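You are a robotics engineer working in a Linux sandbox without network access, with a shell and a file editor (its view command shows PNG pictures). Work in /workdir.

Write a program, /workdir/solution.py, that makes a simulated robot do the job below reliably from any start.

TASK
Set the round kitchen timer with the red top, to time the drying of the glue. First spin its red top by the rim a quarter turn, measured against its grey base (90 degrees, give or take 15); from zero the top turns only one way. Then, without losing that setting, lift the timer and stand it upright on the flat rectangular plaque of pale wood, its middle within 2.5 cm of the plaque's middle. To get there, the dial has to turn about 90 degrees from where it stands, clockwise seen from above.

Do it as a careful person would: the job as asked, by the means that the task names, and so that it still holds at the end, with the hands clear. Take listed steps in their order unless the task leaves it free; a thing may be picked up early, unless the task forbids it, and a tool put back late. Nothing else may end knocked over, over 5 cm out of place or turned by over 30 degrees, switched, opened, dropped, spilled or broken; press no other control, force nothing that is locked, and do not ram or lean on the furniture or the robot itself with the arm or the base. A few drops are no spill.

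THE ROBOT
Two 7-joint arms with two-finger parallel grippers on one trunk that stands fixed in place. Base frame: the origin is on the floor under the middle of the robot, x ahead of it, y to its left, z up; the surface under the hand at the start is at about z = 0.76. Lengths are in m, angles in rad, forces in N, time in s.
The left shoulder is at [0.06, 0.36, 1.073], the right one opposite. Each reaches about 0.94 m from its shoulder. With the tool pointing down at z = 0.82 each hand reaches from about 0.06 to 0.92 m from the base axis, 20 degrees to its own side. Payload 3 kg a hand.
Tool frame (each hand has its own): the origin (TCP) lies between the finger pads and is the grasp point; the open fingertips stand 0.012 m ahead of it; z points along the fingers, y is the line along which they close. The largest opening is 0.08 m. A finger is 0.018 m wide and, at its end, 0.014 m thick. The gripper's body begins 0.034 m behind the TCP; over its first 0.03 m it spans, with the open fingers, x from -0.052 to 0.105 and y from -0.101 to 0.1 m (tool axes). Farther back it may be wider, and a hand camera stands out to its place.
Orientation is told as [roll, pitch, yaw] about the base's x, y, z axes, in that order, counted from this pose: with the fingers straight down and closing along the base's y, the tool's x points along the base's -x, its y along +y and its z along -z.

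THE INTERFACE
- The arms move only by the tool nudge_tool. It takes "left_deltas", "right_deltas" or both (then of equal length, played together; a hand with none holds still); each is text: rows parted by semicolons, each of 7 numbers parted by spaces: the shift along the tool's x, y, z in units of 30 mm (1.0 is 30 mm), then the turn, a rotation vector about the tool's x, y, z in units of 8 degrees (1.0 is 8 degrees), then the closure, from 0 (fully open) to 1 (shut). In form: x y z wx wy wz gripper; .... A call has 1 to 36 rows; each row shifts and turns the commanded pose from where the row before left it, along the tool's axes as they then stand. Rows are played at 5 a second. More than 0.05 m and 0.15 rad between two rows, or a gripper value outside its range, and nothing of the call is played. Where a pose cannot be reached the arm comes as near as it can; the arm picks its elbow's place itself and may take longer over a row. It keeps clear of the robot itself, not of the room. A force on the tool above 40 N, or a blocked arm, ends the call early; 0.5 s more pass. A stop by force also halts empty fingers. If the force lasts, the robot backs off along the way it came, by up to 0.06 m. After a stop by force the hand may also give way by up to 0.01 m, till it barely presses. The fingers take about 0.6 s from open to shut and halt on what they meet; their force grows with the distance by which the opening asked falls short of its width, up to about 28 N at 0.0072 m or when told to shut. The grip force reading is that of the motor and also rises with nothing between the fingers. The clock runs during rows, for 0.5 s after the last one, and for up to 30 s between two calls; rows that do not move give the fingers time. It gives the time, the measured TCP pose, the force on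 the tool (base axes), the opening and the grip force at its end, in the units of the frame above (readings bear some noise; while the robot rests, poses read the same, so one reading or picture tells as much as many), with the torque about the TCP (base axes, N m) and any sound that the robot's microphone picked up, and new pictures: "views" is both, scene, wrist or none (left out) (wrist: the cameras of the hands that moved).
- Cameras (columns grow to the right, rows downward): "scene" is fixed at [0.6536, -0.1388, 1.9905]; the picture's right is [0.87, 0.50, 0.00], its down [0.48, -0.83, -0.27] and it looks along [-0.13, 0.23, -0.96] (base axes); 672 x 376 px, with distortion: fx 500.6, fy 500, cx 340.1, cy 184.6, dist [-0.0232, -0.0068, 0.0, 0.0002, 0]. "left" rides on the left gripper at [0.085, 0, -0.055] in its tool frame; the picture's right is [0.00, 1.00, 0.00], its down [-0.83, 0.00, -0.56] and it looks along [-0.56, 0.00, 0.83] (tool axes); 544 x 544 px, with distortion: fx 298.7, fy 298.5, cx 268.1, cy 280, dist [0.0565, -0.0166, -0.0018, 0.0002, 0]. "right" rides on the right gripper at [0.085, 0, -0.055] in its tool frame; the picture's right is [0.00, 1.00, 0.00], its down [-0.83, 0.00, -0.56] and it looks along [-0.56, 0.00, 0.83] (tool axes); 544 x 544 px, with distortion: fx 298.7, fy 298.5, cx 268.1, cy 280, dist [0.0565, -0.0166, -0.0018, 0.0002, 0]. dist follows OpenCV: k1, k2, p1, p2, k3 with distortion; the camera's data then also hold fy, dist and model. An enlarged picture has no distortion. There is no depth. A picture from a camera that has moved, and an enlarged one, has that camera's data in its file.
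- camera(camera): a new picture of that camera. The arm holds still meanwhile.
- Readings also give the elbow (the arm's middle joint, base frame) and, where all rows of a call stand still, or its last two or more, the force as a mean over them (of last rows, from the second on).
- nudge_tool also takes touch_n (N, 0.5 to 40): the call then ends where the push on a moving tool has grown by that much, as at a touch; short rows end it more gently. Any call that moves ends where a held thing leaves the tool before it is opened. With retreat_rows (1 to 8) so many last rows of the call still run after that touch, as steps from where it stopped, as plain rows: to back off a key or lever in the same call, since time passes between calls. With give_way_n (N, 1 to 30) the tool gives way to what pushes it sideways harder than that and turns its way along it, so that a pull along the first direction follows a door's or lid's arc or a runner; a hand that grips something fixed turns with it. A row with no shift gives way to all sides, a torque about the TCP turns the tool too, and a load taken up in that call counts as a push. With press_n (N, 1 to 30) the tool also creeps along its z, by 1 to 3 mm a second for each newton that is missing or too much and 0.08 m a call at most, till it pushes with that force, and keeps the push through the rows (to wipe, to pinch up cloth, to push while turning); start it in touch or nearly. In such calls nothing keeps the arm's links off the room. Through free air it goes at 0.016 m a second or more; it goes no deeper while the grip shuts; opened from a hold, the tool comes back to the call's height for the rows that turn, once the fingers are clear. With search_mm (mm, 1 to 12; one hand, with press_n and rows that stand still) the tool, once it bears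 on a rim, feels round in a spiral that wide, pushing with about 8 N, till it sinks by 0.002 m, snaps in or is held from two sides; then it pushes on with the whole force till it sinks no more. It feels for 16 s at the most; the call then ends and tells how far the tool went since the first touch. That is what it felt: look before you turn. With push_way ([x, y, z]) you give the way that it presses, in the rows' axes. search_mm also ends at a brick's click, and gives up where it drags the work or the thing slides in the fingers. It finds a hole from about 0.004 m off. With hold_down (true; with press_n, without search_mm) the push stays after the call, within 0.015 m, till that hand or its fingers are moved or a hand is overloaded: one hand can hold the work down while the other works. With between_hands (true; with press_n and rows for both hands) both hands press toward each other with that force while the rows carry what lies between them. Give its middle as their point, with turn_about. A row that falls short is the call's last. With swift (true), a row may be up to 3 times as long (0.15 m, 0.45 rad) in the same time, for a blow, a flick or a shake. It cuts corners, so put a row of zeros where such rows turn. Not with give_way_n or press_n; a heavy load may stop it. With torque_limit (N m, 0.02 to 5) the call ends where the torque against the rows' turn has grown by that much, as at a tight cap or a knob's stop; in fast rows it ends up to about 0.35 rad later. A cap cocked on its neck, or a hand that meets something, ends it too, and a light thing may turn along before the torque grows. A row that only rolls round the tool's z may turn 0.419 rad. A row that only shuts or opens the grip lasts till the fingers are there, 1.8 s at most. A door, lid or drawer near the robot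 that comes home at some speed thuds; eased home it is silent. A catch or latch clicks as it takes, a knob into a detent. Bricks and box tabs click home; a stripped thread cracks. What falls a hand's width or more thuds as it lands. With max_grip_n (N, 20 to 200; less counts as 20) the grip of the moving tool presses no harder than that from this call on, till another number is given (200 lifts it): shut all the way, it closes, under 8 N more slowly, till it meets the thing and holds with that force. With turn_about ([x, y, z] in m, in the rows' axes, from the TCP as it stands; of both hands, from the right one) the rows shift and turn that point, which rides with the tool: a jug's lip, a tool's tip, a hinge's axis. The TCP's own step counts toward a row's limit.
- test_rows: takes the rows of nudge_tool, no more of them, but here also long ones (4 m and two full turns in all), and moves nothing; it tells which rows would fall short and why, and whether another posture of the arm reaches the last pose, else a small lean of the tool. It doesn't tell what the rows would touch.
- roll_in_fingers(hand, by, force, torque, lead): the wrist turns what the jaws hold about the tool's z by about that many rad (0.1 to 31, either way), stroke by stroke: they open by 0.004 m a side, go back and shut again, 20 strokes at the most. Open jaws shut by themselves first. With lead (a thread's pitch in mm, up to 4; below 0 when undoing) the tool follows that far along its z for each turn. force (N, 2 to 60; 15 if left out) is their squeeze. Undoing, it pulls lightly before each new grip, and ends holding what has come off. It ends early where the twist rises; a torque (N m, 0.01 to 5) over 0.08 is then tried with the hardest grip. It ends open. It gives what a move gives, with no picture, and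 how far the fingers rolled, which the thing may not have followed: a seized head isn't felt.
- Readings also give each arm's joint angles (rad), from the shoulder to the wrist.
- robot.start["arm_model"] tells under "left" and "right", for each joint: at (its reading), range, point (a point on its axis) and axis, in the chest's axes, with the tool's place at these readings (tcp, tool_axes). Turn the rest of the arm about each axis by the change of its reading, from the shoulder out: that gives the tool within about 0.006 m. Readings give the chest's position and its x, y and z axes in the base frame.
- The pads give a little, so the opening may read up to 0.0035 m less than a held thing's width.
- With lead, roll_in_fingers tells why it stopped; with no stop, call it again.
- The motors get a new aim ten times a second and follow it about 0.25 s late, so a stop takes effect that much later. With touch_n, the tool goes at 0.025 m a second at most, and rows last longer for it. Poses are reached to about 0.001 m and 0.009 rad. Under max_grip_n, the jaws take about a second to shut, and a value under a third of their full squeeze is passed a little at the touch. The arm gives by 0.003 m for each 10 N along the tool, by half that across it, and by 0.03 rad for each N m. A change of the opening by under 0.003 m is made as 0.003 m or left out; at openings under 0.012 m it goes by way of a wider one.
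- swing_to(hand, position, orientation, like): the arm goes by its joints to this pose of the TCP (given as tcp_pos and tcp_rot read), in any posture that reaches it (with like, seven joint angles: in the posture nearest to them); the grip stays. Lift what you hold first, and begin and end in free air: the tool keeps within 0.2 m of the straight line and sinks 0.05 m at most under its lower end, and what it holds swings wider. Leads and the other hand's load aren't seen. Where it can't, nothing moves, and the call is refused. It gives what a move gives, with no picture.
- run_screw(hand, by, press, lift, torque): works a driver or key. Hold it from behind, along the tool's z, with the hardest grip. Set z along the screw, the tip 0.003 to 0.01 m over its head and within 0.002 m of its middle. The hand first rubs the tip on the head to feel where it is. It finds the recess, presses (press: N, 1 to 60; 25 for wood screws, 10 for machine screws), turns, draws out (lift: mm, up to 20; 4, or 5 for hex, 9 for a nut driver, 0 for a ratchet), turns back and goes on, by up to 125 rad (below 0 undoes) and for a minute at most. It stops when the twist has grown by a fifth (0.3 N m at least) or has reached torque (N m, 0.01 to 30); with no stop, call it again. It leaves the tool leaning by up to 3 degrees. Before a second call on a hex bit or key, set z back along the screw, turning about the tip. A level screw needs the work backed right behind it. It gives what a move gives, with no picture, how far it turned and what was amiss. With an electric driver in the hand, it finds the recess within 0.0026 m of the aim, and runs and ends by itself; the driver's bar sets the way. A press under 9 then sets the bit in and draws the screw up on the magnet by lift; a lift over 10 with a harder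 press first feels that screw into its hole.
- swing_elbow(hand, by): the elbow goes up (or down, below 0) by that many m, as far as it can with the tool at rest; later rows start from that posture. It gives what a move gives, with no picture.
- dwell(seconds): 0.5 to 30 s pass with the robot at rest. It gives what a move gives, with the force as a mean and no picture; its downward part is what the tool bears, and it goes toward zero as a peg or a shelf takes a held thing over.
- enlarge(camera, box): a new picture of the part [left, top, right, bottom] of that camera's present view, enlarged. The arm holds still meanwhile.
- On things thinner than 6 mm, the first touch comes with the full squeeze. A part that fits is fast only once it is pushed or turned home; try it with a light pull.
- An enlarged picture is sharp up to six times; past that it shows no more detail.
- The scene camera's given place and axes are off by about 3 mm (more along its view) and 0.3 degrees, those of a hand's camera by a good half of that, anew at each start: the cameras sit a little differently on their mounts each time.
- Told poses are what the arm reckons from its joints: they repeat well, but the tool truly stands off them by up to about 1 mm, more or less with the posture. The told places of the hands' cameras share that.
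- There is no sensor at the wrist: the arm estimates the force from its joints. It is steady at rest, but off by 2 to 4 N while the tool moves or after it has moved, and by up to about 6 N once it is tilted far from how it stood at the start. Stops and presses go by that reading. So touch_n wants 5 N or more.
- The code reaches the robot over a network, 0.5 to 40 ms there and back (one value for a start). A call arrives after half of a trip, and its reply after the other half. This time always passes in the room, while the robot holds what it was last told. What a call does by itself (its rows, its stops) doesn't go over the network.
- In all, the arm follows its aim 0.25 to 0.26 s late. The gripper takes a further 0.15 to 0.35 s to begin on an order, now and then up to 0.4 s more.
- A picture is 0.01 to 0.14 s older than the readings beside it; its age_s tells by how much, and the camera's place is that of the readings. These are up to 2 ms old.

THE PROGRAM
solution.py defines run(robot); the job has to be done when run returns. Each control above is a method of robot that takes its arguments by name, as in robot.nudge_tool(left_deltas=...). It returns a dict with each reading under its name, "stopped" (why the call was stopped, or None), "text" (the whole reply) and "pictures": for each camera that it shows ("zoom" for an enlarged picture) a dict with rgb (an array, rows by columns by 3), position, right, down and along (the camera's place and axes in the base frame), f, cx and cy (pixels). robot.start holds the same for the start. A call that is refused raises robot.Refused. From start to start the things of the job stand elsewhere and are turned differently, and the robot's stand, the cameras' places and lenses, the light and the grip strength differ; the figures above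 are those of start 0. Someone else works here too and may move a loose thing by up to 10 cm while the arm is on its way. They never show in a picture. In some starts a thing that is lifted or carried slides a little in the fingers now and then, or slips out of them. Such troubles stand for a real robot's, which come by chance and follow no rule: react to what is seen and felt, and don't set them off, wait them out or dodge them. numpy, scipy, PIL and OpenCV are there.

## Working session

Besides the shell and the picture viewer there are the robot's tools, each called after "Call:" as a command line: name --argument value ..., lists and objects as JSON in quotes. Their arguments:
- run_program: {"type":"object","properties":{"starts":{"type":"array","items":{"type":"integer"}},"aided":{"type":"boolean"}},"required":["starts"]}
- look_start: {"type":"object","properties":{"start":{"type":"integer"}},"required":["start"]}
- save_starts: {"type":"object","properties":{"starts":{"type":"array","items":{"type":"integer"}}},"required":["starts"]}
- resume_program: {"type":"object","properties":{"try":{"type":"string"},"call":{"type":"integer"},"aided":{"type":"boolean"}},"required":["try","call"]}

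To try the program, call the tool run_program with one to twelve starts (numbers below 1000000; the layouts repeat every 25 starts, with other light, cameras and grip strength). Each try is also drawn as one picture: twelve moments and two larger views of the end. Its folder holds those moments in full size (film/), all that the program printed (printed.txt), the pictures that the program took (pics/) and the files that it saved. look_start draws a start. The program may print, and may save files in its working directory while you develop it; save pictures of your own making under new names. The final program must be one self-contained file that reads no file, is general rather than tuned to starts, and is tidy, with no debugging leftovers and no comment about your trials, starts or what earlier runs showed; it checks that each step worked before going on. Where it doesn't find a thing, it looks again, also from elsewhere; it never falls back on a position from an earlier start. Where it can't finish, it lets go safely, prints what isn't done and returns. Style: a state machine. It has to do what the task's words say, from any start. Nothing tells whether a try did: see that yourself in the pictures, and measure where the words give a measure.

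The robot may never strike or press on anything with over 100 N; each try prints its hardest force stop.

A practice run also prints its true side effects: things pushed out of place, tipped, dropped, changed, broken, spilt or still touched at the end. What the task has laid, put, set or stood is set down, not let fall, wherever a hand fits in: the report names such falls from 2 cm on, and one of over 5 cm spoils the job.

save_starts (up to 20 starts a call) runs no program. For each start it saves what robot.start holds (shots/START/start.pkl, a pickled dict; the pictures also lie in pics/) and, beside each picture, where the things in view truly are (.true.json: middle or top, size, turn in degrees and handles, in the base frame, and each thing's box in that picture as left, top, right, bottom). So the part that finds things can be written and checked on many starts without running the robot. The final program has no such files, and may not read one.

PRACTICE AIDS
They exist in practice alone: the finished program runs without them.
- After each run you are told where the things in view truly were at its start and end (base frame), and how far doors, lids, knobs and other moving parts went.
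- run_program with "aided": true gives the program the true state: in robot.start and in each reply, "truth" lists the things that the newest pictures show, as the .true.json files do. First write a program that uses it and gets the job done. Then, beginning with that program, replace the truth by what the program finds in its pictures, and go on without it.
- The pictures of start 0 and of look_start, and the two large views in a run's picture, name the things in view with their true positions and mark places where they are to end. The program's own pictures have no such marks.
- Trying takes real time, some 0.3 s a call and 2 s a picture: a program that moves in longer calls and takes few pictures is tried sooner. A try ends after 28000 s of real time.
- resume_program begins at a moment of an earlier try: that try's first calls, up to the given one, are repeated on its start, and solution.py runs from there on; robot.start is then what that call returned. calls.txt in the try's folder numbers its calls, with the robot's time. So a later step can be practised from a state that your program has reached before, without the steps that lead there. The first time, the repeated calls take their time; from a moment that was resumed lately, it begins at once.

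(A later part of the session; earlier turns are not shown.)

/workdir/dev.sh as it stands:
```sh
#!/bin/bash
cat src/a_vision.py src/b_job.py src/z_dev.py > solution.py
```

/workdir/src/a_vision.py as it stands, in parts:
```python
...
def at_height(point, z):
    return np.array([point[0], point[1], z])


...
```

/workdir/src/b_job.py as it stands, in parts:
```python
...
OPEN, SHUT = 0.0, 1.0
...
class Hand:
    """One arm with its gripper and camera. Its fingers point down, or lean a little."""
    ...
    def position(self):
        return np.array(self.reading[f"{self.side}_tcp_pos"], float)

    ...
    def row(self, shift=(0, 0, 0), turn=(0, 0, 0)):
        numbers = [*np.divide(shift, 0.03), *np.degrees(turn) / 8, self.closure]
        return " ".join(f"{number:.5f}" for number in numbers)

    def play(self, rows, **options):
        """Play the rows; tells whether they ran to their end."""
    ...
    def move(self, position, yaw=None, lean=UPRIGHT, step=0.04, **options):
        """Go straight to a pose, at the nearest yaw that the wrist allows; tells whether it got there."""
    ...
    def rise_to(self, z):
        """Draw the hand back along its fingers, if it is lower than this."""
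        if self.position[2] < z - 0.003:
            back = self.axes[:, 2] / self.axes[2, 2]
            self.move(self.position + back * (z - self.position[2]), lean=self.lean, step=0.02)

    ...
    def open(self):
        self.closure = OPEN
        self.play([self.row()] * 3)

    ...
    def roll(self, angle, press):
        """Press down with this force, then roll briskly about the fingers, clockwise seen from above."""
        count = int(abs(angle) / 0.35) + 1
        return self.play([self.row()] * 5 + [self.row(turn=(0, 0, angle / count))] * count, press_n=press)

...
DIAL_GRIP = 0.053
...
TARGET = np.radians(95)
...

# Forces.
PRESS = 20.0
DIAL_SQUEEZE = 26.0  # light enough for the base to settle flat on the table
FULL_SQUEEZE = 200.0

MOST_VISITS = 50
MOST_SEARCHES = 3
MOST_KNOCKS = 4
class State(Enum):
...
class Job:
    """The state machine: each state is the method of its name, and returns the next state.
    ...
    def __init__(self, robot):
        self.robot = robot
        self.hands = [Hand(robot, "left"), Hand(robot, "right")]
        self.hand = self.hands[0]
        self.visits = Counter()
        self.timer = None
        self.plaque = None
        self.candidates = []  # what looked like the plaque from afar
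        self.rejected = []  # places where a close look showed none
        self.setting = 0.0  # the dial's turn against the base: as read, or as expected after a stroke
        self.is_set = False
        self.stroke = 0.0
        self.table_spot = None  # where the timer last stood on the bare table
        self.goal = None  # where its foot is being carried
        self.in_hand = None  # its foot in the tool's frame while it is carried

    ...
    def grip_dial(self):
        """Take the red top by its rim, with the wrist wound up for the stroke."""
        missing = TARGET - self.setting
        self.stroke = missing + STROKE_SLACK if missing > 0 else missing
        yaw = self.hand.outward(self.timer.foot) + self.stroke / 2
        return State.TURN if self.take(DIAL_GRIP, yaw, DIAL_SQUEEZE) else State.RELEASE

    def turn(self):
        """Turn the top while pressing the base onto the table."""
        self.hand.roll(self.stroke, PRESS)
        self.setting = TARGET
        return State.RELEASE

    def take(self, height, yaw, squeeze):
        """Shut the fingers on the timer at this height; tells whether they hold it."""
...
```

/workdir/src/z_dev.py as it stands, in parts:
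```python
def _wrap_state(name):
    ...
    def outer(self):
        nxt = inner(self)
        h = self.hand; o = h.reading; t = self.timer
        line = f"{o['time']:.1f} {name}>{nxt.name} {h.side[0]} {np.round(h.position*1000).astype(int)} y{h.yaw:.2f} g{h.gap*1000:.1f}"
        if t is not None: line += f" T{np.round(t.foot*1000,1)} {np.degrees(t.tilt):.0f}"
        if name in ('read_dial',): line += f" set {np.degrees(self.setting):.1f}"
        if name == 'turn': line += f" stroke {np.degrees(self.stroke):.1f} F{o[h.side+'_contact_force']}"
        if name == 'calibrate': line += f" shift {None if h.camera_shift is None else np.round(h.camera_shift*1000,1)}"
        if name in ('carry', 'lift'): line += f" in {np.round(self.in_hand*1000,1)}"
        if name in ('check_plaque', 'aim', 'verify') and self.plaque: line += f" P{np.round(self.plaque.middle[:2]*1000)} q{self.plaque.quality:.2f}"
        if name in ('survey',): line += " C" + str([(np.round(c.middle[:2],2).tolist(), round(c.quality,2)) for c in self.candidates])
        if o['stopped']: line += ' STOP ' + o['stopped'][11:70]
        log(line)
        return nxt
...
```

Call:
resume_program --try "015_start107" --call 35 --aided true

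```text
start 107: the program ran to its end; ended at 42 s after 3 calls; force stops 0; side effects: timer was dragged, not carried; picture: runs/017_start107/film.png
truly, at the start (base frame, m): dial middle [0.533, 0.218, 0.808], turned to 0.0 degrees (shut 0.0, open 355.0); kitchen timer middle [0.533, 0.218, 0.777], turned -31.0 degrees; wooden plaque middle [0.633, -0.05, 0.764], turned -32.0 degrees; sanding block middle [0.83, -0.23, 0.775], turned 0.0 degrees; low spacer block middle [0.763, 0.351, 0.768], turned -97.0 degrees; wooden craft stick middle [0.76, 0.055, 0.761], turned -4.0 degrees; vintage label card middle [0.82, 0.411, 0.76], turned -91.0 degrees; glass mixing mat middle [0.763, 0.218, 0.762], turned -90.0 degrees; coral ranunculus middle [0.856, 0.455, 0.777], turned -90.0 degrees
truly, at the end (base frame, m): dial middle [0.591, 0.219, 0.808], turned to 48.1 degrees (shut 0.0, open 355.0); kitchen timer middle [0.591, 0.219, 0.777], turned -85.0 degrees; wooden plaque middle [0.633, -0.05, 0.764], turned -32.0 degrees; glass mixing mat middle [0.763, 0.218, 0.762], turned -90.0 degrees; low spacer block middle [0.763, 0.351, 0.768], turned -97.0 degrees; wooden craft stick middle [0.76, 0.055, 0.761], turned -4.0 degrees; vintage label card middle [0.82, 0.411, 0.76], turned -91.0 degrees; sprig of pearl buds middle [0.9, 0.324, 0.765], turned -90.0 degrees; white daisy middle [0.867, 0.425, 0.769], turned -90.0 degrees; rolled paper rose middle [0.919, 0.331, 0.768], turned -90.0 degrees; coral ranunculus middle [0.856, 0.455, 0.777], turned -90.0 degrees; black fine-liner pen middle [0.943, 0.165, 0.765], turned 180.0 degrees; pen cap middle [0.944, 0.11, 0.765], turned 180.0 degrees; peach daisy middle [0.946, 0.304, 0.784],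 turned -90.0 degrees; white rosebud middle [0.946, 0.342, 0.774], turned -90.0 degrees; large wooden heart middle [0.909, -0.01, 0.761], turned -85.0 degrees
truly, parts that move: dial turns from 0 (shut) to 355 (open) degrees: 0 at the start, 0 to 48.4 on the way, 48.1 at the end
start 34.5 [588.3 220.8 813.3] [0.002, 0.0, 0.64] F [-0.1, -1.6, 0.2] T [0.05, 0.04, 0.03] g 0.08 0.1 dial 0.0 base [0.588, 0.222, 0.777] -31.0 0 None
shut 36.9 [588.2 220.8 813.2] [0.002, 0.0, 0.64] F [-0.6, -1.6, -0.3] T [0.06, 0.12, 0.16] g 0.0612 22.7 dial 0.0 base [0.588, 0.221, 0.777] -31.0 0 None
roll 39.6 [590.9 218.  812.4] [0.014, -0.008, -1.157] F [-2.1, -4.8, 20.4] T [-0.14, -0.07, 0.16] g 0.0614 23.1 dial 48.4 base [0.591, 0.218, 0.777] -85.0 0 None
open 41.6 [590.8 218.1 812.4] [0.014, -0.009, -1.159] F [-0.4, -1.3, -1.5] T [0.17, 0.0, 0.16] g 0.08 0.1 dial 48.1 base [0.591, 0.219, 0.777] -85.0 0 None
```

```bash
cd /workdir && cat > src/x_head.py <<'E'


def run(robot):
    side = SIDE
    h = Hand(robot, side)
    def say(tag):
        o = h.reading
        tr = {t['name']: t for t in (o.get('truth') or {}).get('things', [])} if isinstance(o.get('truth'), dict) else {t['name']: t for t in (o.get('truth') or [])}
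        d, b = tr.get('dial', {}), tr.get('kitchen timer', {})
        print(tag, f"{o['time']:.1f}", np.round(h.position*1000,1), o[side+'_tcp_rot'], 'F', o[side+'_contact_force'], 'T', o[side+'_wrist_torque'], 'g', h.gap, o[side+'_gripper_force'], 'dial', d.get('now'), 'base', b.get('centre'), b.get('yaw'), b.get('tilt'), o.get('stopped'))
    probe(h, say)
SIDE = 'left'
E
cat > px.sh <<'E'
#!/bin/bash
cat src/a_vision.py src/b_job.py src/x_head.py - > solution.py
E
chmod +x px.sh; ./px.sh <<'E'
def probe(h, say):
    h.closure = SHUT
    h.play([h.row()] * 3, max_grip_n=26, views='wrist'); say('shut')
    h.play([h.row((0,0,0.0035))] * 2 + [h.row()]*3, views='wrist'); say('push')
    h.play([h.row()]*3, views='wrist'); say('rest')
    h.play([h.row(turn=(0, 0, np.radians(103) / 6))] * 6, views='wrist'); say('roll')
    h.open(); say('open')
E
```

```text
(no output)
```

Call:
resume_program --try "015_start107" --call 35 --aided true

```text
start 107: the program ran to its end; ended at 43 s after 5 calls; force stops 0; side effects: timer was dragged, not carried; picture: runs/018_start107/film.png
truly, at the start (base frame, m): dial middle [0.533, 0.218, 0.808], turned to 0.0 degrees (shut 0.0, open 355.0); kitchen timer middle [0.533, 0.218, 0.777], turned -31.0 degrees; wooden plaque middle [0.633, -0.05, 0.764], turned -32.0 degrees; sanding block middle [0.83, -0.23, 0.775], turned 0.0 degrees; low spacer block middle [0.763, 0.351, 0.768], turned -97.0 degrees; wooden craft stick middle [0.76, 0.055, 0.761], turned -4.0 degrees; vintage label card middle [0.82, 0.411, 0.76], turned -91.0 degrees; glass mixing mat middle [0.763, 0.218, 0.762], turned -90.0 degrees; coral ranunculus middle [0.856, 0.455, 0.777], turned -90.0 degrees
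truly, at the end (base frame, m): dial middle [0.59, 0.22, 0.808], turned to 12.1 degrees (shut 0.0, open 355.0); kitchen timer middle [0.59, 0.22, 0.777], turned -122.0 degrees; wooden plaque middle [0.633, -0.05, 0.764], turned -32.0 degrees; glass mixing mat middle [0.763, 0.218, 0.762], turned -90.0 degrees; low spacer block middle [0.763, 0.351, 0.768], turned -97.0 degrees; wooden craft stick middle [0.76, 0.055, 0.761], turned -4.0 degrees; vintage label card middle [0.82, 0.411, 0.76], turned -91.0 degrees; sprig of pearl buds middle [0.9, 0.324, 0.765], turned -90.0 degrees; white daisy middle [0.867, 0.425, 0.769], turned -90.0 degrees; rolled paper rose middle [0.919, 0.331, 0.768], turned -90.0 degrees; coral ranunculus middle [0.856, 0.455, 0.777], turned -90.0 degrees; black fine-liner pen middle [0.943, 0.165, 0.765], turned 180.0 degrees; peach daisy middle [0.946, 0.304, 0.784], turned -90.0 degrees; pen cap middle [0.944, 0.11, 0.765], turned 180.0 degrees; white rosebud middle [0.946, 0.342, 0.774], turned -90.0 degrees; large wooden heart middle [0.909, -0.01, 0.761], turned -85.0 degrees
truly, parts that move: dial turns from 0 (shut) to 355 (open) degrees: 0 at the start, 0 to 12.4 on the way, 12.1 at the end
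shut 36.9 [588.1 220.7 813.2] [0.002, 0.0, 0.641] F [-0.4, -1.7, -0.3] T [0.06, 0.14, 0.17] g 0.0612 22.7 dial 0.0 base [0.588, 0.221, 0.777] -31.0 0 None
push 38.4 [589.2 220.5 813. ] [-0.004, -0.005, 0.639] F [-0.4, -1.9, 10.4] T [-0.04, 0.08, 0.3] g 0.0614 23.2 dial 0.0 base [0.589, 0.221, 0.777] -31.0 0 None
rest 39.5 [589.6 220.5 812.9] [-0.004, -0.007, 0.639] F [-5.3, 0.1, 18.0] T [0.29, 0.01, 0.06] g 0.0614 23.7 dial 0.0 base [0.59, 0.221, 0.777] -31.0 0 None
roll 41.2 [590.2 218.4 812.9] [-0.002, -0.007, -1.162] F [-1.3, -5.5, 11.9] T [-0.31, 0.51, 0.21] g 0.0614 22.5 dial 12.4 base [0.59, 0.219, 0.777] -122.0 0 None
open 43.4 [590.2 218.7 812.9] [0.0, -0.009, -1.162] F [-0.3, -0.9, -2.0] T [-0.11, 0.15, 0.12] g 0.08 0.0 dial 12.1 base [0.59, 0.22, 0.777] -122.0 0 None
```

```bash
cd /workdir && ./px.sh <<'E'
def probe(h, say):
    h.closure = SHUT
    h.play([h.row()] * 3, max_grip_n=26, views='wrist'); say('shut')
    h.play([h.row()] * 5 + [h.row(turn=(0, 0, np.radians(103) / 6))] * 6, press_n=28, views='wrist'); say('roll')
    h.open(); say('open')
E
```

```text
(no output)
```

Call:
resume_program --try "015_start107" --call 35 --aided true

```text
start 107: the program ran to its end; ended at 41 s after 3 calls; force stops 0; side effects: timer was dragged, not carried; picture: runs/019_start107/film.png
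truly, at the start (base frame, m): dial middle [0.533, 0.218, 0.808], turned to 0.0 degrees (shut 0.0, open 355.0); kitchen timer middle [0.533, 0.218, 0.777], turned -31.0 degrees; wooden plaque middle [0.633, -0.05, 0.764], turned -32.0 degrees; sanding block middle [0.83, -0.23, 0.775], turned 0.0 degrees; low spacer block middle [0.763, 0.351, 0.768], turned -97.0 degrees; wooden craft stick middle [0.76, 0.055, 0.761], turned -4.0 degrees; vintage label card middle [0.82, 0.411, 0.76], turned -91.0 degrees; glass mixing mat middle [0.763, 0.218, 0.762], turned -90.0 degrees; coral ranunculus middle [0.856, 0.455, 0.777], turned -90.0 degrees
truly, at the end (base frame, m): dial middle [0.591, 0.221, 0.808], turned to 92.1 degrees (shut 0.0, open 355.0); kitchen timer middle [0.591, 0.221, 0.777], turned -38.0 degrees; wooden plaque middle [0.633, -0.05, 0.764], turned -32.0 degrees; glass mixing mat middle [0.763, 0.218, 0.762], turned -90.0 degrees; low spacer block middle [0.763, 0.351, 0.768], turned -97.0 degrees; wooden craft stick middle [0.76, 0.055, 0.761], turned -4.0 degrees; vintage label card middle [0.82, 0.411, 0.76], turned -91.0 degrees; sprig of pearl buds middle [0.9, 0.324, 0.765], turned -90.0 degrees; white daisy middle [0.867, 0.425, 0.769], turned -90.0 degrees; rolled paper rose middle [0.919, 0.331, 0.768], turned -90.0 degrees; coral ranunculus middle [0.856, 0.455, 0.777], turned -90.0 degrees; black fine-liner pen middle [0.943, 0.165, 0.765], turned 180.0 degrees; peach daisy middle [0.946, 0.304, 0.784], turned -90.0 degrees; pen cap middle [0.944, 0.11, 0.765], turned 180.0 degrees; white rosebud middle [0.946, 0.342, 0.774], turned -90.0 degrees; large wooden heart middle [0.909, -0.01, 0.761], turned -85.0 degrees
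truly, parts that move: dial turns from 0 (shut) to 355 (open) degrees: 0 at the start, 0 to 92.4 on the way, 92.1 at the end
shut 36.9 [588.1 220.7 813.2] [0.002, 0.0, 0.641] F [-0.6, -1.7, -0.2] T [0.06, 0.11, 0.16] g 0.0612 22.7 dial 0.0 base [0.588, 0.221, 0.777] -31.0 0 None
roll 39.7 [591.1 220.  809.4] [0.007, -0.005, -1.157] F [-3.6, -1.2, 21.3] T [-0.12, 0.0, 0.23] g 0.0612 22.8 dial 92.4 base [0.591, 0.221, 0.777] -38.0 0 None
open 41.5 [591.2 220.3 809.3] [0.007, -0.005, -1.157] F [0.1, -1.0, -1.3] T [0.06, 0.07, 0.21] g 0.08 0.0 dial 92.1 base [0.591, 0.221, 0.777] -38.0 0 None
```

```bash
cd /workdir && for d in runs/01[0-46]_start*; do f=$(grep -h "max_grip_n': 200" $d/log.txt 2>/dev/null | head -1 | awk '{print $(NF)}'); g=$(grep -h "max_grip_n': 26" $d/log.txt 2>/dev/null| head -1 | awk '{print $(NF)}'); s=$(grep -h "read_dial>DECIDE" $d/log.txt 2>/dev/null| sed -n 2p | awk '{print $NF}'); echo -n "${d#runs/}:$f/$g/$s  "; done; echo; grep -B3 -A2 "STOP row 8" runs/012_start56/log.txt runs/012_start61/log.txt | cut -c1-330
```

```text
010_start43://  011_start44://76.5  011_start45://92.2  011_start46://91.3  011_start47://94.8  011_start48://98.0  011_start49://81.0  011_start50://77.5  011_start51://82.0  011_start52://0.5  011_start53://90.7  011_start54://98.8  011_start55://97.5  012_start49://83.8  012_start51://89.7  012_start53://93.8  012_start56://9.0  012_start57://87.0  012_start58://95.8  012_start59://86.3  012_start60://97.3  012_start61://6.2  012_start62://90.0  013_start44:40.7/23.8/88.8  013_start50:34.5/20.9/82.5  013_start56:40.0/22.6/84.0  013_start61:44.3/25.6/77.2  014_start13:29.2/25.5/94.0  014_start14:34.0/23.4/99.8  014_start15:28.4/27.2/93.3  014_start16:25.2/25.0/99.8  014_start17:21.3/21.8/94.2  014_start18:37.9/23.0/0.3  014_start20:43.2/25.6/94.5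  016_start107:37.7/22.6/87.0  
runs/012_start56/log.txt-    28.6 n3 {} [495.1 306.  812.6] rot[0.0, -0.002, 0.777] F[-0.2, -1.6, -0.5] g61.0 40.5 
runs/012_start56/log.txt-28.6 grip_dial>TURN l [495 306 813] y0.78 g61.0 T[495.2 306.1 759.9] 0
runs/012_start56/log.txt-    30.6 n11 {'press_n': 20.0} [497.4 305.7 812.6] rot[-0.004, -0.003, 0.457] F[-0.3, -1.6, -0.9] g61.0 39.4 stopped in row 8 (left hand): the force on the tool passed its limit at 40 N (the readings are from after the stop); the commanded pose is now the measured one
runs/012_start56/log.txt:30.6 turn>RELEASE l [497 306 813] y0.46 g61.0 T[495.2 306.1 759.9] 0 stroke 103.0 F[-0.3, -1.6, -0.9] STOP row 8 (left hand): the force on the tool passed its limit a
runs/012_start56/log.txt-    32.2 n3 {} [497.6 305.9 812.7] rot[-0.004, -0.003, 0.457] F[0.3, -1.9, -0.8] g79.9 0.2 stops so far: 1, the hardest at 40 N
runs/012_start56/log.txt-    33.5 n4 {} [497.6 305.8 854.5] rot[-0.004, -0.003, 0.457] F[-0.3, -1.7, -1.3] g79.9 0.1 stops so far: 1, the hardest at 40 N
--
runs/012_start61/log.txt-    27.9 n3 {} [459.4 142.4 812.9] rot[0.005, -0.002, 0.394] F[0.3, 0.3, 0.6] g60.7 44.2 
runs/012_start61/log.txt-27.9 grip_dial>TURN l [459 142 813] y0.39 g60.7 T[459.6 142.7 759.8] 0
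runs/012_start61/log.txt-    29.9 n11 {'press_n': 20.0} [461.2 142.2 812.8] rot[0.004, -0.005, 0.183] F[-0.6, 0.5, -0.2] g60.7 44.1 stopped in row 8 (left hand): the force on the tool passed its limit at 40 N (the readings are from after the stop); the commanded pose is now the measured one
runs/012_start61/log.txt:29.9 turn>RELEASE l [461 142 813] y0.18 g60.7 T[459.6 142.7 759.8] 0 stroke 102.8 F[-0.6, 0.5, -0.2] STOP row 8 (left hand): the force on the tool passed its limit a
runs/012_start61/log.txt-    31.4 n3 {} [461.1 142.2 812.8] rot[0.004, -0.005, 0.183] F[-0.9, 0.8, -0.2] g79.7 0.1 stops so far: 1, the hardest at 40 N
runs/012_start61/log.txt-    32.7 n4 {} [461.3 141.7 855. ] rot[0.002, -0.005, 0.185] F[-0.6, -1.2, -1.6] g79.7 0.0 stops so far: 1, the hardest at 40 N
```

```bash
cd /workdir && ./px.sh <<'E'
def probe(h, say):
    h.closure = SHUT
    h.play([h.row()] * 3, max_grip_n=200, views='wrist'); say('shut')
    for i in range(5):
        h.play([h.row((0,0,0.002))] + [h.row()]*3, views='wrist'); say('push')
    h.play([h.row()]*3, views='wrist'); say('rest')
    h.play([h.row(turn=(0, 0, np.radians(103) / 6))] * 6, views='wrist'); say('roll')
    h.play([h.row()]*3, views='wrist'); say('rest')
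    h.open(); say('open')
E
```

```text
(no output)
```

Call:
resume_program --try "015_start107" --call 35 --aided true

```text
start 107: the program ran to its end; ended at 48 s after 10 calls; force stops 0; side effects: none; picture: runs/020_start107/film.png
truly, at the start (base frame, m): dial middle [0.533, 0.218, 0.808], turned to 0.0 degrees (shut 0.0, open 355.0); kitchen timer middle [0.533, 0.218, 0.777], turned -31.0 degrees; wooden plaque middle [0.633, -0.05, 0.764], turned -32.0 degrees; sanding block middle [0.83, -0.23, 0.775], turned 0.0 degrees; low spacer block middle [0.763, 0.351, 0.768], turned -97.0 degrees; wooden craft stick middle [0.76, 0.055, 0.761], turned -4.0 degrees; vintage label card middle [0.82, 0.411, 0.76], turned -91.0 degrees; glass mixing mat middle [0.763, 0.218, 0.762], turned -90.0 degrees; coral ranunculus middle [0.856, 0.455, 0.777], turned -90.0 degrees
truly, at the end (base frame, m): dial middle [0.591, 0.219, 0.808], turned to 90.8 degrees (shut 0.0, open 355.0); kitchen timer middle [0.591, 0.219, 0.777], turned -43.0 degrees; wooden plaque middle [0.633, -0.05, 0.764], turned -32.0 degrees; glass mixing mat middle [0.763, 0.218, 0.762], turned -90.0 degrees; low spacer block middle [0.763, 0.351, 0.768], turned -97.0 degrees; wooden craft stick middle [0.76, 0.055, 0.761], turned -4.0 degrees; vintage label card middle [0.82, 0.411, 0.76], turned -91.0 degrees; sprig of pearl buds middle [0.9, 0.324, 0.765], turned -90.0 degrees; white daisy middle [0.867, 0.425, 0.769], turned -90.0 degrees; rolled paper rose middle [0.919, 0.331, 0.768], turned -90.0 degrees; coral ranunculus middle [0.856, 0.455, 0.777], turned -90.0 degrees; black fine-liner pen middle [0.943, 0.165, 0.765], turned 180.0 degrees; pen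 cap middle [0.944, 0.11, 0.765], turned 180.0 degrees; peach daisy middle [0.946, 0.304, 0.784], turned -90.0 degrees; white rosebud middle [0.946, 0.342, 0.774], turned -90.0 degrees; large wooden heart middle [0.909, -0.01, 0.761], turned -85.0 degrees
truly, parts that move: dial turns from 0 (shut) to 355 (open) degrees: 0 at the start, 0 to 91.1 on the way, 90.8 at the end
shut 36.0 [587.7 220.9 813.3] [-0.004, -0.004, 0.641] F [-0.7, -1.3, -0.5] T [0.1, 0.01, 0.21] g 0.0608 38.0 dial 0.0 base [0.588, 0.221, 0.777] -31.0 0 None
push 37.3 [588.  220.7 813.3] [-0.004, -0.005, 0.641] F [-2.6, 0.0, 5.9] T [0.0, -0.03, 0.17] g 0.0608 37.6 dial 0.0 base [0.588, 0.221, 0.777] -31.0 0 None
push 38.6 [588.8 220.3 813.1] [-0.004, -0.005, 0.641] F [-3.9, 0.1, 8.8] T [-0.14, -0.25, 0.37] g 0.0608 38.1 dial 0.0 base [0.589, 0.221, 0.777] -31.0 0 None
push 39.9 [589.1 220.2 813.1] [-0.003, -0.007, 0.641] F [1.2, -1.3, 9.0] T [0.01, -0.04, 0.33] g 0.061 37.6 dial 0.0 base [0.589, 0.221, 0.777] -31.0 0 None
push 41.2 [589.8 220.  813. ] [-0.005, -0.009, 0.641] F [1.5, -2.2, 12.9] T [0.26, 0.12, 0.1] g 0.061 38.0 dial 0.1 base [0.59, 0.221, 0.777] -31.0 0 None
push 42.5 [590.2 219.9 812.8] [-0.007, -0.01, 0.64] F [-0.8, -0.6, 17.9] T [0.37, 0.2, 0.07] g 0.061 37.8 dial 0.0 base [0.59, 0.22, 0.777] -31.0 0 None
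rest 43.7 [590.4 220.1 813. ] [-0.007, -0.01, 0.64] F [-0.5, -0.5, 17.9] T [0.28, 0.33, 0.21] g 0.0611 37.5 dial 0.0 base [0.59, 0.22, 0.777] -31.0 0 None
roll 45.4 [591.  217.7 813.2] [0.002, -0.009, -1.157] F [3.4, -6.3, 21.6] T [-0.19, 0.9, 0.18] g 0.061 38.2 dial 91.1 base [0.591, 0.219, 0.777] -43.0 0 None
rest 46.5 [591.  217.8 813.2] [0.0, -0.009, -1.159] F [3.0, -6.0, 21.4] T [-0.2, 0.91, 0.16] g 0.061 38.3 dial 91.1 base [0.591, 0.219, 0.777] -43.0 0 None
open 48.3 [591.  217.9 813.1] [-0.002, -0.009, -1.159] F [0.5, -1.3, 0.3] T [0.09, 0.2, -0.05] g 0.08 0.1 dial 90.8 base [0.591, 0.219, 0.777] -43.0 0 None
```

```bash
cd /workdir && ./px.sh <<'E'
def probe(h, say):
    # forward stroke, back stroke, with several settings
    for squeeze, press, wait in ((26, 20, 10), (26, 24, 5), (26, 24, 10), (32, 26, 5), (32, 26, 10), (200, 26, 10), (26, 20, 5)):
        start = h.position.copy(); yaw = h.yaw
        h.closure = SHUT
        h.play([h.row()] * 3, max_grip_n=squeeze, views='wrist'); say(f'== {squeeze} {press} {wait}')
        h.play([h.row()] * wait + [h.row(turn=(0, 0, np.radians(50) / 3))] * 3, press_n=press, views='wrist'); say('roll')
        h.open()
        h.rise_to(0.83)
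        tr = {t['name']: t for t in h.robot.camera(camera='left')['truth']} if False else None
        p = h.position
        h.move(at_height(start, 0.83), yaw, views='wrist')
        o = h.reading['truth']; o = o['things'] if isinstance(o, dict) else o
        c = next(t for t in o if t['name'] == 'kitchen timer')['centre']
        h.move(at_height(c, 0.813), yaw, step=0.01)
E
```

```text
(no output)
```

Call:
resume_program --try "015_start107" --call 35 --aided true

```text
start 107: the program ran to its end; ended at 110 s after 42 calls; force stops 0; side effects: none; picture: runs/021_start107/film.png
truly, at the start (base frame, m): dial middle [0.533, 0.218, 0.808], turned to 0.0 degrees (shut 0.0, open 355.0); kitchen timer middle [0.533, 0.218, 0.777], turned -31.0 degrees; wooden plaque middle [0.633, -0.05, 0.764], turned -32.0 degrees; sanding block middle [0.83, -0.23, 0.775], turned 0.0 degrees; low spacer block middle [0.763, 0.351, 0.768], turned -97.0 degrees; wooden craft stick middle [0.76, 0.055, 0.761], turned -4.0 degrees; vintage label card middle [0.82, 0.411, 0.76], turned -91.0 degrees; glass mixing mat middle [0.763, 0.218, 0.762], turned -90.0 degrees; coral ranunculus middle [0.856, 0.455, 0.777], turned -90.0 degrees
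truly, at the end (base frame, m): dial middle [0.609, 0.219, 0.808], turned to 231.6 degrees (shut 0.0, open 355.0); kitchen timer middle [0.609, 0.219, 0.777], turned -142.0 degrees; wooden plaque middle [0.633, -0.05, 0.764], turned -32.0 degrees; glass mixing mat middle [0.763, 0.218, 0.762], turned -90.0 degrees; low spacer block middle [0.763, 0.351, 0.768], turned -97.0 degrees; wooden craft stick middle [0.76, 0.055, 0.761], turned -4.0 degrees; vintage label card middle [0.82, 0.411, 0.76], turned -91.0 degrees; sprig of pearl buds middle [0.9, 0.324, 0.765], turned -90.0 degrees; white daisy middle [0.867, 0.425, 0.769], turned -90.0 degrees; rolled paper rose middle [0.919, 0.331, 0.768], turned -90.0 degrees; black fine-liner pen middle [0.943, 0.165, 0.765], turned 180.0 degrees; coral ranunculus middle [0.856, 0.455, 0.777], turned -90.0 degrees; peach daisy middle [0.946, 0.304, 0.784], turned -90.0 degrees; pen cap middle [0.944, 0.11, 0.765], turned 180.0 degrees; white rosebud middle [0.946, 0.342, 0.774], turned -90.0 degrees; large wooden heart middle [0.909, -0.01, 0.761], turned -85.0 degrees
truly, parts that move: dial turns from 0 (shut) to 355 (open) degrees: 0 at the start, 0 to 232.3 on the way, 231.6 at the end
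== 26 20 10 36.9 [588.1 220.7 813.2] [0.002, 0.0, 0.641] F [-0.6, -1.6, -0.3] T [0.06, 0.12, 0.16] g 0.0612 22.7 dial 0.0 base [0.588, 0.221, 0.777] -31.0 0 None
roll 40.0 [591.1 219.3 812.8] [0.0, -0.014, -0.229] F [2.0, -0.7, 17.1] T [-0.23, 0.19, 0.38] g 0.0614 23.4 dial 13.9 base [0.591, 0.22, 0.777] -67.0 0 None
== 26 24 5 48.1 [591.2 220.2 812.7] [0.0, -0.002, 0.648] F [0.9, -2.0, -1.5] T [0.25, 0.21, 0.12] g 0.0608 22.8 dial 13.1 base [0.591, 0.221, 0.777] -67.0 0 None
roll 50.3 [594.  219.4 812.9] [0.0, -0.007, -0.225] F [-2.7, -1.5, 26.8] T [-0.24, 0.02, 0.14] g 0.0608 23.3 dial 55.7 base [0.593, 0.22, 0.777] -74.0 0 None
== 26 24 10 58.5 [592.6 220.5 812.8] [-0.002, 0.004, 0.651] F [-0.4, -1.5, 0.6] T [0.05, -0.05, -0.01] g 0.0612 23.2 dial 55.1 base [0.593, 0.221, 0.777] -74.0 0 None
roll 61.6 [596.3 219.4 812.3] [-0.005, -0.01, -0.218] F [0.1, -2.6, 22.0] T [-0.2, -0.01, 0.36] g 0.0614 23.3 dial 97.4 base [0.596, 0.22, 0.777] -82.0 0 None
== 32 26 5 69.3 [596.2 219.2 813.1] [0.006, -0.005, 0.656] F [1.2, -0.9, 1.5] T [0.07, 0.01, -0.03] g 0.0614 29.4 dial 96.7 base [0.596, 0.22, 0.777] -82.0 0 None
roll 71.5 [598.7 218.6 812.8] [-0.002, -0.012, -0.216] F [-2.0, 0.2, 27.2] T [-0.56, 0.49, 0.21] g 0.0614 30.5 dial 142.5 base [0.599, 0.219, 0.777] -86.0 0 None
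== 32 26 10 79.5 [599.  219.5 813.1] [0.003, -0.002, 0.658] F [0.5, -1.3, -0.3] T [-0.06, 0.08, 0.28] g 0.061 29.5 dial 141.6 base [0.599, 0.22, 0.777] -86.0 0 None
roll 82.6 [602.6 218.  812.9] [0.002, -0.008, -0.208] F [-0.1, -2.3, 24.6] T [0.52, -0.01, 0.3] g 0.0611 30.1 dial 184.2 base [0.602, 0.219, 0.777] -92.0 0 None
== 200 26 10 90.3 [601.8 219.4 813.1] [-0.005, 0.0, 0.653] F [0.2, -1.0, -1.6] T [0.0, 0.15, 0.16] g 0.0607 37.9 dial 183.3 base [0.601, 0.22, 0.777] -93.0 0 None
roll 93.5 [607.  217.8 812. ] [-0.016, -0.016, -0.208] F [2.6, -1.4, 25.2] T [-0.85, 0.38, 0.06] g 0.0608 37.5 dial 227.1 base [0.606, 0.218, 0.777] -98.0 0 None
== 26 20 5 102.2 [605.5 219.3 812.1] [0.005, 0.003, 0.654] F [1.8, -2.4, -0.7] T [0.08, 0.28, 0.28] g 0.0615 23.1 dial 226.3 base [0.605, 0.22, 0.777] -98.0 0 None
roll 104.3 [609.  218.  811.9] [0.0, -0.009, -0.216] F [2.8, -2.1, 17.0] T [-0.17, 0.16, 0.22] g 0.0615 22.5 dial 232.3 base [0.609, 0.219, 0.777] -142.0 0 None
```

```bash
cd /workdir && python3 - <<'E'
p='src/b_job.py'
s=open(p).read()
s=s.replace('''# Forces.
PRESS = 20.0
DIAL_SQUEEZE = 26.0  # light enough for the base to settle flat on the table
FULL_SQUEEZE = 200.0
''','''# Forces.
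FIRST_PRESS = 23.0
PRESS_STEP = 3.0
PRESS_RANGE = (17.0, 29.0)
SQUEEZE_OVER_PRESS = 3.0  # on the rim: light enough for the base to settle flat on the table
FULL_SQUEEZE = 200.0
''')
s=s.replace('''        self.stroke = 0.0
        self.table_spot''','''        self.stroke = 0.0
        self.press = FIRST_PRESS
        self.table_spot''')
s=s.replace('''        return State.TURN if self.take(DIAL_GRIP, yaw, DIAL_SQUEEZE) else State.RELEASE

    def turn(self):
        """Turn the top while pressing the base onto the table."""
        self.hand.roll(self.stroke, PRESS)
        self.setting = TARGET
''','''        return State.TURN if self.take(DIAL_GRIP, yaw, self.press + SQUEEZE_OVER_PRESS) else State.RELEASE

    def turn(self):
        """Turn the top while pressing the base onto the table.

        A stroke falls short where the base turns along. So the next one presses harder, unless
        this one was stopped or pushed the fingers down the rim.
        """
        hand, height = self.hand, self.hand.position[2]
        firm = hand.roll(self.stroke, self.press) and height - hand.position[2] < 0.004
        self.press = float(np.clip(self.press + (PRESS_STEP if firm else -PRESS_STEP), *PRESS_RANGE))
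        self.setting = TARGET
''')
open(p,'w').write(s)
p='src/z_dev.py'
s=open(p).read()
s=s.replace('''stroke {np.degrees(self.stroke):.1f} F''','''stroke {np.degrees(self.stroke):.1f} next {self.press} F''')
open(p,'w').write(s)
E
./dev.sh; cat >> solution.py <<'E'

FIRST_PRESS = 29.0
Job.grip_body = lambda self: State.DONE
E
```

```text
(no output)
```

Call:
run_program --starts '[56,61,17,16,107,44]' --aided false

```text
start 56: the program ran to its end; ended at 37 s after 32 calls; force stops 0; side effects: none; picture: runs/022_start56/film.png
truly, at the start (base frame, m): dial middle [0.494, 0.307, 0.808], turned to 0.0 degrees (shut 0.0, open 355.0); kitchen timer middle [0.494, 0.307, 0.777], turned -177.0 degrees; wooden plaque middle [0.525, -0.037, 0.764], turned 36.0 degrees; wooden craft stick middle [0.66, 0.105, 0.761], turned -4.0 degrees; sanding block middle [0.73, -0.18, 0.775], turned 0.0 degrees; low spacer block middle [0.663, 0.401, 0.768], turned -97.0 degrees; large wooden heart middle [0.809, 0.04, 0.761], turned -85.0 degrees; glass mixing mat middle [0.663, 0.268, 0.762], turned -90.0 degrees
truly, at the end (base frame, m): dial middle [0.497, 0.306, 0.808], turned to 97.8 degrees (shut 0.0, open 355.0); kitchen timer middle [0.497, 0.306, 0.777], turned 179.0 degrees; wooden plaque middle [0.525, -0.037, 0.764], turned 36.0 degrees; glass mixing mat middle [0.663, 0.268, 0.762], turned -90.0 degrees; low spacer block middle [0.663, 0.401, 0.768], turned -97.0 degrees; wooden craft stick middle [0.66, 0.105, 0.761], turned -4.0 degrees; vintage label card middle [0.72, 0.462, 0.76], turned -91.0 degrees; sprig of pearl buds middle [0.8, 0.374, 0.765], turned -90.0 degrees; white daisy middle [0.767, 0.475, 0.769], turned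 -90.0 degrees; coral ranunculus middle [0.756, 0.505, 0.777], turned -90.0 degrees; rolled paper rose middle [0.819, 0.381, 0.768], turned -90.0 degrees; peach daisy middle [0.846, 0.354, 0.784], turned -90.0 degrees; black fine-liner pen middle [0.843, 0.215, 0.765], turned 180.0 degrees; white rosebud middle [0.846, 0.392, 0.774], turned -90.0 degrees; pen cap middle [0.844, 0.16, 0.765], turned 180.0 degrees; peach daisy middle [0.848, 0.468, 0.777], turned -90.0 degrees
truly, parts that move: dial turns from 0 (shut) to 355 (open) degrees: 0 at the start, 0 to 98.4 on the way, 97.8 at the end

start 61: the program ran to its end; ended at 37 s after 35 calls; force stops 0; side effects: none; picture: runs/022_start61/film.png
truly, at the start (base frame, m): dial middle [0.46, 0.143, 0.808], turned to 0.0 degrees (shut 0.0, open 355.0); kitchen timer middle [0.46, 0.143, 0.777], turned -164.0 degrees; wooden plaque middle [0.426, -0.049, 0.764], turned -88.0 degrees; low spacer block middle [0.713, 0.351, 0.768], turned -97.0 degrees; glass mixing mat middle [0.713, 0.218, 0.762], turned -90.0 degrees; vintage label card middle [0.77, 0.412, 0.76], turned -91.0 degrees; wooden craft stick middle [0.71, 0.055, 0.761], turned -4.0 degrees; coral ranunculus middle [0.806, 0.455, 0.777], turned -90.0 degrees; white daisy middle [0.817, 0.425, 0.769], turned -90.0 degrees; sprig of pearl buds middle [0.85, 0.324, 0.765], turned -90.0 degrees; rolled paper rose middle [0.869, 0.331, 0.768], turned -90.0 degrees; peach daisy middle [0.896, 0.304, 0.784], turned -90.0 degrees; white rosebud middle [0.896, 0.342, 0.774], turned -90.0 degrees; sanding block middle [0.78, -0.23, 0.775], turned 0.0 degrees; peach daisy middle [0.898, 0.418, 0.777], turned -90.0 degrees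; black fine-liner pen middle [0.893, 0.165, 0.765], turned 180.0 degrees
truly, at the end (base frame, m): dial middle [0.463, 0.139, 0.808], turned to 87.9 degrees (shut 0.0, open 355.0); kitchen timer middle [0.463, 0.139, 0.777], turned -178.0 degrees; wooden plaque middle [0.426, -0.049, 0.764], turned -88.0 degrees; glass mixing mat middle [0.713, 0.218, 0.762], turned -90.0 degrees; wooden craft stick middle [0.71, 0.055, 0.761], turned -4.0 degrees; low spacer block middle [0.713, 0.351, 0.768], turned -97.0 degrees; vintage label card middle [0.77, 0.412, 0.76], turned -91.0 degrees; sprig of pearl buds middle [0.85, 0.324, 0.765], turned -90.0 degrees; black fine-liner pen middle [0.893, 0.165, 0.765], turned 180.0 degrees; pen cap middle [0.894, 0.11, 0.765], turned 180.0 degrees; large wooden heart middle [0.859, -0.01, 0.761], turned -85.0 degrees
truly, parts that move: dial turns from 0 (shut) to 355 (open) degrees: 0 at the start, 0 to 88.5 on the way, 87.9 at the end

start 17: the program ran to its end; ended at 68 s after 61 calls; force stops 0; side effects: none; picture: runs/022_start17/film.png
truly, at the start (base frame, m): dial middle [0.541, 0.092, 0.808], turned to 0.0 degrees (shut 0.0, open 355.0); kitchen timer middle [0.541, 0.092, 0.777], turned -78.0 degrees; wooden plaque middle [0.566, -0.044, 0.764], turned 130.0 degrees; glass mixing mat middle [0.663, 0.218, 0.762], turned -90.0 degrees; sanding block middle [0.73, -0.23, 0.775], turned 0.0 degrees; low spacer block middle [0.663, 0.351, 0.768], turned -97.0 degrees; wooden craft stick middle [0.66, 0.055, 0.761], turned -4.0 degrees; vintage label card middle [0.72, 0.412, 0.76], turned -91.0 degrees; sprig of pearl buds middle [0.8, 0.324, 0.765], turned -90.0 degrees; white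 daisy middle [0.767, 0.425, 0.769], turned -90.0 degrees; rolled paper rose middle [0.819, 0.331, 0.768], turned -90.0 degrees; large wooden heart middle [0.809, -0.01, 0.761], turned -85.0 degrees; coral ranunculus middle [0.756, 0.455, 0.777], turned -90.0 degrees; art brush middle [0.87, -0.156, 0.765], turned 0.0 degrees; art brush middle [0.87, -0.128, 0.765], turned 0.0 degrees; black fine-liner pen middle [0.843, 0.165, 0.765], turned -180.0 degrees
truly, at the end (base frame, m): dial middle [0.55, 0.089, 0.808], turned to 100.1 degrees (shut 0.0, open 355.0); kitchen timer middle [0.55, 0.089, 0.777], turned 179.0 degrees; wooden plaque middle [0.566, -0.044, 0.764], turned 130.0 degrees; wooden craft stick middle [0.66, 0.055, 0.761], turned -4.0 degrees; glass mixing mat middle [0.663, 0.218, 0.762], turned -90.0 degrees; low spacer block middle [0.663, 0.351, 0.768], turned -97.0 degrees; large wooden heart middle [0.809, -0.01, 0.761], turned -85.0 degrees; pen cap middle [0.844, 0.11, 0.765], turned -180.0 degrees; black fine-liner pen middle [0.843, 0.165, 0.765], turned -180.0 degrees; sprig of pearl buds middle [0.8, 0.324, 0.765], turned -90.0 degrees; rolled paper rose middle [0.819, 0.331, 0.768], turned -90.0 degrees; sanding block middle [0.73, -0.23, 0.775], turned 0.0 degrees; vintage label card middle [0.72, 0.412, 0.76], turned -91.0 degrees; peach daisy middle [0.846, 0.304, 0.784], turned -90.0 degrees; tin of gilding wax middle [0.92, 0.05, 0.768], turned -90.0 degrees; art brush middle [0.87, -0.1, 0.765], turned 0.0 degrees
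truly, parts that move: dial turns from 0 (shut) to 355 (open) degrees: 0 at the start, 0 to 100.9 on the way, 100.1 at the end

start 16: the program ran to its end; ended at 43 s after 39 calls; force stops 0; side effects: none; picture: runs/022_start16/film.png
truly, at the start (base frame, m): dial middle [0.549, -0.093, 0.808], turned to 0.0 degrees (shut 0.0, open 355.0); kitchen timer middle [0.549, -0.093, 0.777], turned 126.0 degrees; wooden plaque middle [0.441, -0.248, 0.764], turned 54.0 degrees; wooden craft stick middle [0.71, 0.005, 0.761], turned -4.0 degrees; glass mixing mat middle [0.713, 0.168, 0.762], turned -90.0 degrees; sanding block middle [0.78, -0.28, 0.775], turned 0.0 degrees; low spacer block middle [0.713, 0.301, 0.768], turned -97.0 degrees
truly, at the end (base frame, m): dial middle [0.55, -0.092, 0.808], turned to 99.9 degrees (shut 0.0, open 355.0); kitchen timer middle [0.55, -0.092, 0.777], turned 125.0 degrees; wooden plaque middle [0.441, -0.248, 0.764], turned 54.0 degrees; wooden craft stick middle [0.71, 0.005, 0.761], turned -4.0 degrees; sanding block middle [0.78, -0.28, 0.775], turned 0.0 degrees; glass mixing mat middle [0.713, 0.168, 0.762], turned -90.0 degrees; large wooden heart middle [0.859, -0.06, 0.761], turned -85.0 degrees; pen cap middle [0.894, 0.06, 0.765], turned -180.0 degrees; art brush middle [0.92, -0.15, 0.765], turned 0.0 degrees; art brush middle [0.92, -0.178, 0.765], turned 0.0 degrees; art brush middle [0.92, -0.206, 0.765], turned 0.0 degrees; black fine-liner pen middle [0.893, 0.115, 0.765], turned -180.0 degrees; low spacer block middle [0.713, 0.301, 0.768], turned -97.0 degrees; tin of gilding wax middle [0.97, 0.0, 0.768], turned -90.0 degrees
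truly, parts that move: dial turns from 0 (shut) to 355 (open) degrees: 0 at the start, 0 to 101.2 on the way, 99.9 at the end

start 107: the program ran to its end; ended at 51 s after 49 calls; force stops 0; side effects: none; picture: runs/022_start107/film.png
truly, at the start (base frame, m): dial middle [0.533, 0.218, 0.808], turned to 0.0 degrees (shut 0.0, open 355.0); kitchen timer middle [0.533, 0.218, 0.777], turned -31.0 degrees; wooden plaque middle [0.633, -0.05, 0.764], turned -32.0 degrees; sanding block middle [0.83, -0.23, 0.775], turned 0.0 degrees; low spacer block middle [0.763, 0.351, 0.768], turned -97.0 degrees; wooden craft stick middle [0.76, 0.055, 0.761], turned -4.0 degrees; vintage label card middle [0.82, 0.411, 0.76], turned -91.0 degrees; glass mixing mat middle [0.763, 0.218, 0.762], turned -90.0 degrees; coral ranunculus middle [0.856, 0.455, 0.777], turned -90.0 degrees
truly, at the end (base frame, m): dial middle [0.524, 0.117, 0.808], turned to 93.4 degrees (shut 0.0, open 355.0); kitchen timer middle [0.524, 0.117, 0.777], turned -38.0 degrees; wooden plaque middle [0.633, -0.05, 0.764], turned -32.0 degrees; wooden craft stick middle [0.76, 0.055, 0.761], turned -4.0 degrees; glass mixing mat middle [0.763, 0.218, 0.762], turned -90.0 degrees; low spacer block middle [0.763, 0.351, 0.768], turned -97.0 degrees; large wooden heart middle [0.909, -0.01, 0.761], turned -85.0 degrees; vintage label card middle [0.82, 0.411, 0.76], turned -91.0 degrees; pen cap middle [0.944, 0.11, 0.765], turned 180.0 degrees; black fine-liner pen middle [0.943, 0.165, 0.765], turned 180.0 degrees; sprig of pearl buds middle [0.9, 0.324, 0.765], turned -90.0 degrees
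truly, parts that move: dial turns from 0 (shut) to 355 (open) degrees: 0 at the start, 0 to 94.4 on the way, 93.4 at the end

start 44: the program ran to its end; ended at 41 s after 32 calls; force stops 0; side effects: none; picture: runs/022_start44/film.png
truly, at the start (base frame, m): dial middle [0.57, 0.228, 0.808], turned to 0.0 degrees (shut 0.0, open 355.0); kitchen timer middle [0.57, 0.228, 0.777], turned 62.0 degrees; wooden plaque middle [0.426, -0.125, 0.764], turned 134.0 degrees; low spacer block middle [0.713, 0.351, 0.768], turned -97.0 degrees; glass mixing mat middle [0.713, 0.218, 0.762], turned -90.0 degrees; vintage label card middle [0.77, 0.412, 0.76], turned -91.0 degrees; coral ranunculus middle [0.806, 0.455, 0.777], turned -90.0 degrees; white daisy middle [0.817, 0.425, 0.769], turned -90.0 degrees; sprig of pearl buds middle [0.85, 0.324, 0.765], turned -90.0 degrees; rolled paper rose middle [0.869, 0.331, 0.768], turned -90.0 degrees; wooden craft stick middle [0.71, 0.055, 0.761], turned -4.0 degrees; white rosebud middle [0.896, 0.342, 0.774], turned -90.0 degrees; peach daisy middle [0.896, 0.304, 0.784], turned -90.0 degrees; tall support block middle [0.805, 0.639, 0.853], turned -90.0 degrees; peach daisy middle [0.898, 0.418, 0.777], turned -90.0 degrees
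truly, at the end (base frame, m): dial middle [0.574, 0.226, 0.808], turned to 94.4 degrees (shut 0.0, open 355.0); kitchen timer middle [0.574, 0.226, 0.777], turned 55.0 degrees; wooden plaque middle [0.426, -0.125, 0.764], turned 134.0 degrees; glass mixing mat middle [0.713, 0.218, 0.762], turned -90.0 degrees; low spacer block middle [0.713, 0.351, 0.768], turned -97.0 degrees; wooden craft stick middle [0.71, 0.055, 0.761], turned -4.0 degrees; vintage label card middle [0.77, 0.412, 0.76], turned -91.0 degrees; sprig of pearl buds middle [0.85, 0.324, 0.765], turned -90.0 degrees; white daisy middle [0.817, 0.425, 0.769], turned -90.0 degrees; rolled paper rose middle [0.869, 0.331, 0.768], turned -90.0 degrees; coral ranunculus middle [0.806, 0.455, 0.777], turned -90.0 degrees; black fine-liner pen middle [0.893, 0.165, 0.765], turned 180.0 degrees; peach daisy middle [0.896, 0.304, 0.784], turned -90.0 degrees; white rosebud middle [0.896, 0.342, 0.774], turned -90.0 degrees; pen cap middle [0.894, 0.11, 0.765], turned 180.0 degrees; peach daisy middle [0.936, 0.321, 0.783], turned -90.0 degrees
truly, parts that move: dial turns from 0 (shut) to 355 (open) degrees: 0 at the start, 0 to 95.6 on the way, 94.4 at the end
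```

```bash
cd /workdir && for d in runs/022_*; do echo $d; grep -h -E "grip_dial>|turn>|read_dial>DEC" $d/log.txt | cut -c1-130; done
```

```text
runs/022_start107
22.3 read_dial>DECIDE l [533 216 855] y1.03 g80.0 T[533.  216.6 760.1] 0 set -0.0
26.2 grip_dial>RELEASE l [532 216 814] y0.61 g80.0 T[533.  216.6 760.1] 0
33.0 read_dial>DECIDE l [517 116 855] y0.61 g80.0 T[520.6 118.1 760.2] 0 set 0.3
38.5 grip_dial>TURN l [521 118 814] y0.42 g61.2 T[520.6 118.1 760.2] 0
41.2 turn>RELEASE l [524 116 813] y-1.37 g61.4 T[520.6 118.1 760.2] 0 stroke 102.7 next 29.0 F[-2.5, -1.4, 26.9]
50.8 read_dial>DECIDE l [524 116 855] y0.93 g80.0 T[523.6 115.5 760.1] 0 set 93.3
runs/022_start16
19.4 read_dial>DECIDE r [550 -93 855] y3.77 g79.9 T[549.4 -92.1 760.2] 0 set 0.3
28.1 grip_dial>TURN r [549 -92 813] y1.40 g61.1 T[549.4 -92.1 760.2] 0
30.9 turn>RELEASE r [551 -92 812] y-0.39 g61.1 T[549.4 -92.1 760.2] 0 stroke 102.7 next 29.0 F[-5.6, -3.8, 26.9]
42.9 read_dial>DECIDE r [550 -92 855] y3.65 g79.9 T[550.1 -91.5 760.1] 0 set 100.2
runs/022_start17
21.7 read_dial>DECIDE l [541  92 856] y0.21 g80.0 T[541.5  92.3 759.7] 0 set 0.0
27.4 grip_dial>TURN l [542  92 813] y0.39 g61.0 T[541.5  92.3 759.7] 0
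30.2 turn>RELEASE l [545  90 806] y-1.40 g61.2 T[541.5  92.3 759.7] 0 stroke 103.0 next 26.0 F[0.2, -1.8, 31.7]
35.5 read_dial>DECIDE l [542  92 856] y-1.41 g80.0 T[546.   91.2 759.9] 0 set 24.7
43.3 grip_dial>TURN l [546  91 814] y0.18 g61.0 T[546.   91.2 759.9] 0
45.8 turn>RELEASE l [549  88 806] y-1.18 g61.2 T[546.   91.2 759.9] 0 stroke 78.3 next 23.0 F[-1.3, -1.8, 23.5]
51.1 read_dial>DECIDE l [547  91 855] y-1.19 g80.0 T[548.6  89.9 760.1] 0 set 76.8
57.9 grip_dial>TURN l [548  90 813] y-0.27 g61.2 T[548.6  89.9 760.1] 0
59.9 turn>RELEASE l [550  88 812] y-0.73 g61.4 T[548.6  89.9 760.1] 0 stroke 26.2 next 26.0 F[-4.3, 1.8, 21.3]
67.6 read_dial>DECIDE l [550  90 854] y-1.68 g80.0 T[550.6  89.3 759.7] 0 set 100.5
runs/022_start44
17.4 read_dial>DECIDE l [570 226 855] y-2.92 g80.0 T[570.3 226.5 760.3] 0 set -0.3
28.0 grip_dial>TURN l [570 227 813] y0.65 g60.8 T[570.3 226.5 760.3] 0
30.8 turn>RELEASE l [574 226 813] y-1.15 g60.8 T[570.3 226.5 760.3] 0 stroke 103.3 next 29.0 F[-1.3, 0.1, 25.9]
40.9 read_dial>DECIDE l [574 226 855] y-3.61 g80.0 T[573.8 225.1 760.2] 0 set 94.5
runs/022_start56
19.8 read_dial>DECIDE l [496 306 855] y-1.52 g79.9 T[495.2 306.3 759.8] 0 set 0.0
28.6 grip_dial>TURN l [495 306 812] y0.78 g61.0 T[495.2 306.3 759.8] 0
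31.4 turn>RELEASE l [497 306 812] y-1.02 g61.0 T[495.2 306.3 759.8] 0 stroke 103.0 next 29.0 F[-6.0, -1.1, 29.5]
36.7 read_dial>DECIDE l [495 306 855] y-1.03 g79.9 T[497.7 305.2 759.7] 0 set 98.0
runs/022_start61
20.6 read_dial>DECIDE l [460 144 855] y-1.30 g80.1 T[459.4 143.  760. ] 0 set 0.0
28.8 grip_dial>TURN l [459 143 813] y0.40 g60.9 T[459.4 143.  760. ] 0
31.6 turn>RELEASE l [463 141 812] y-1.39 g61.0 T[459.4 143.  760. ] 0 stroke 103.0 next 29.0 F[1.7, 0.8, 28.2]
36.5 read_dial>DECIDE l [460 143 855] y-1.40 g80.1 T[461.6 139.5 759.8] 0 set 88.2
```

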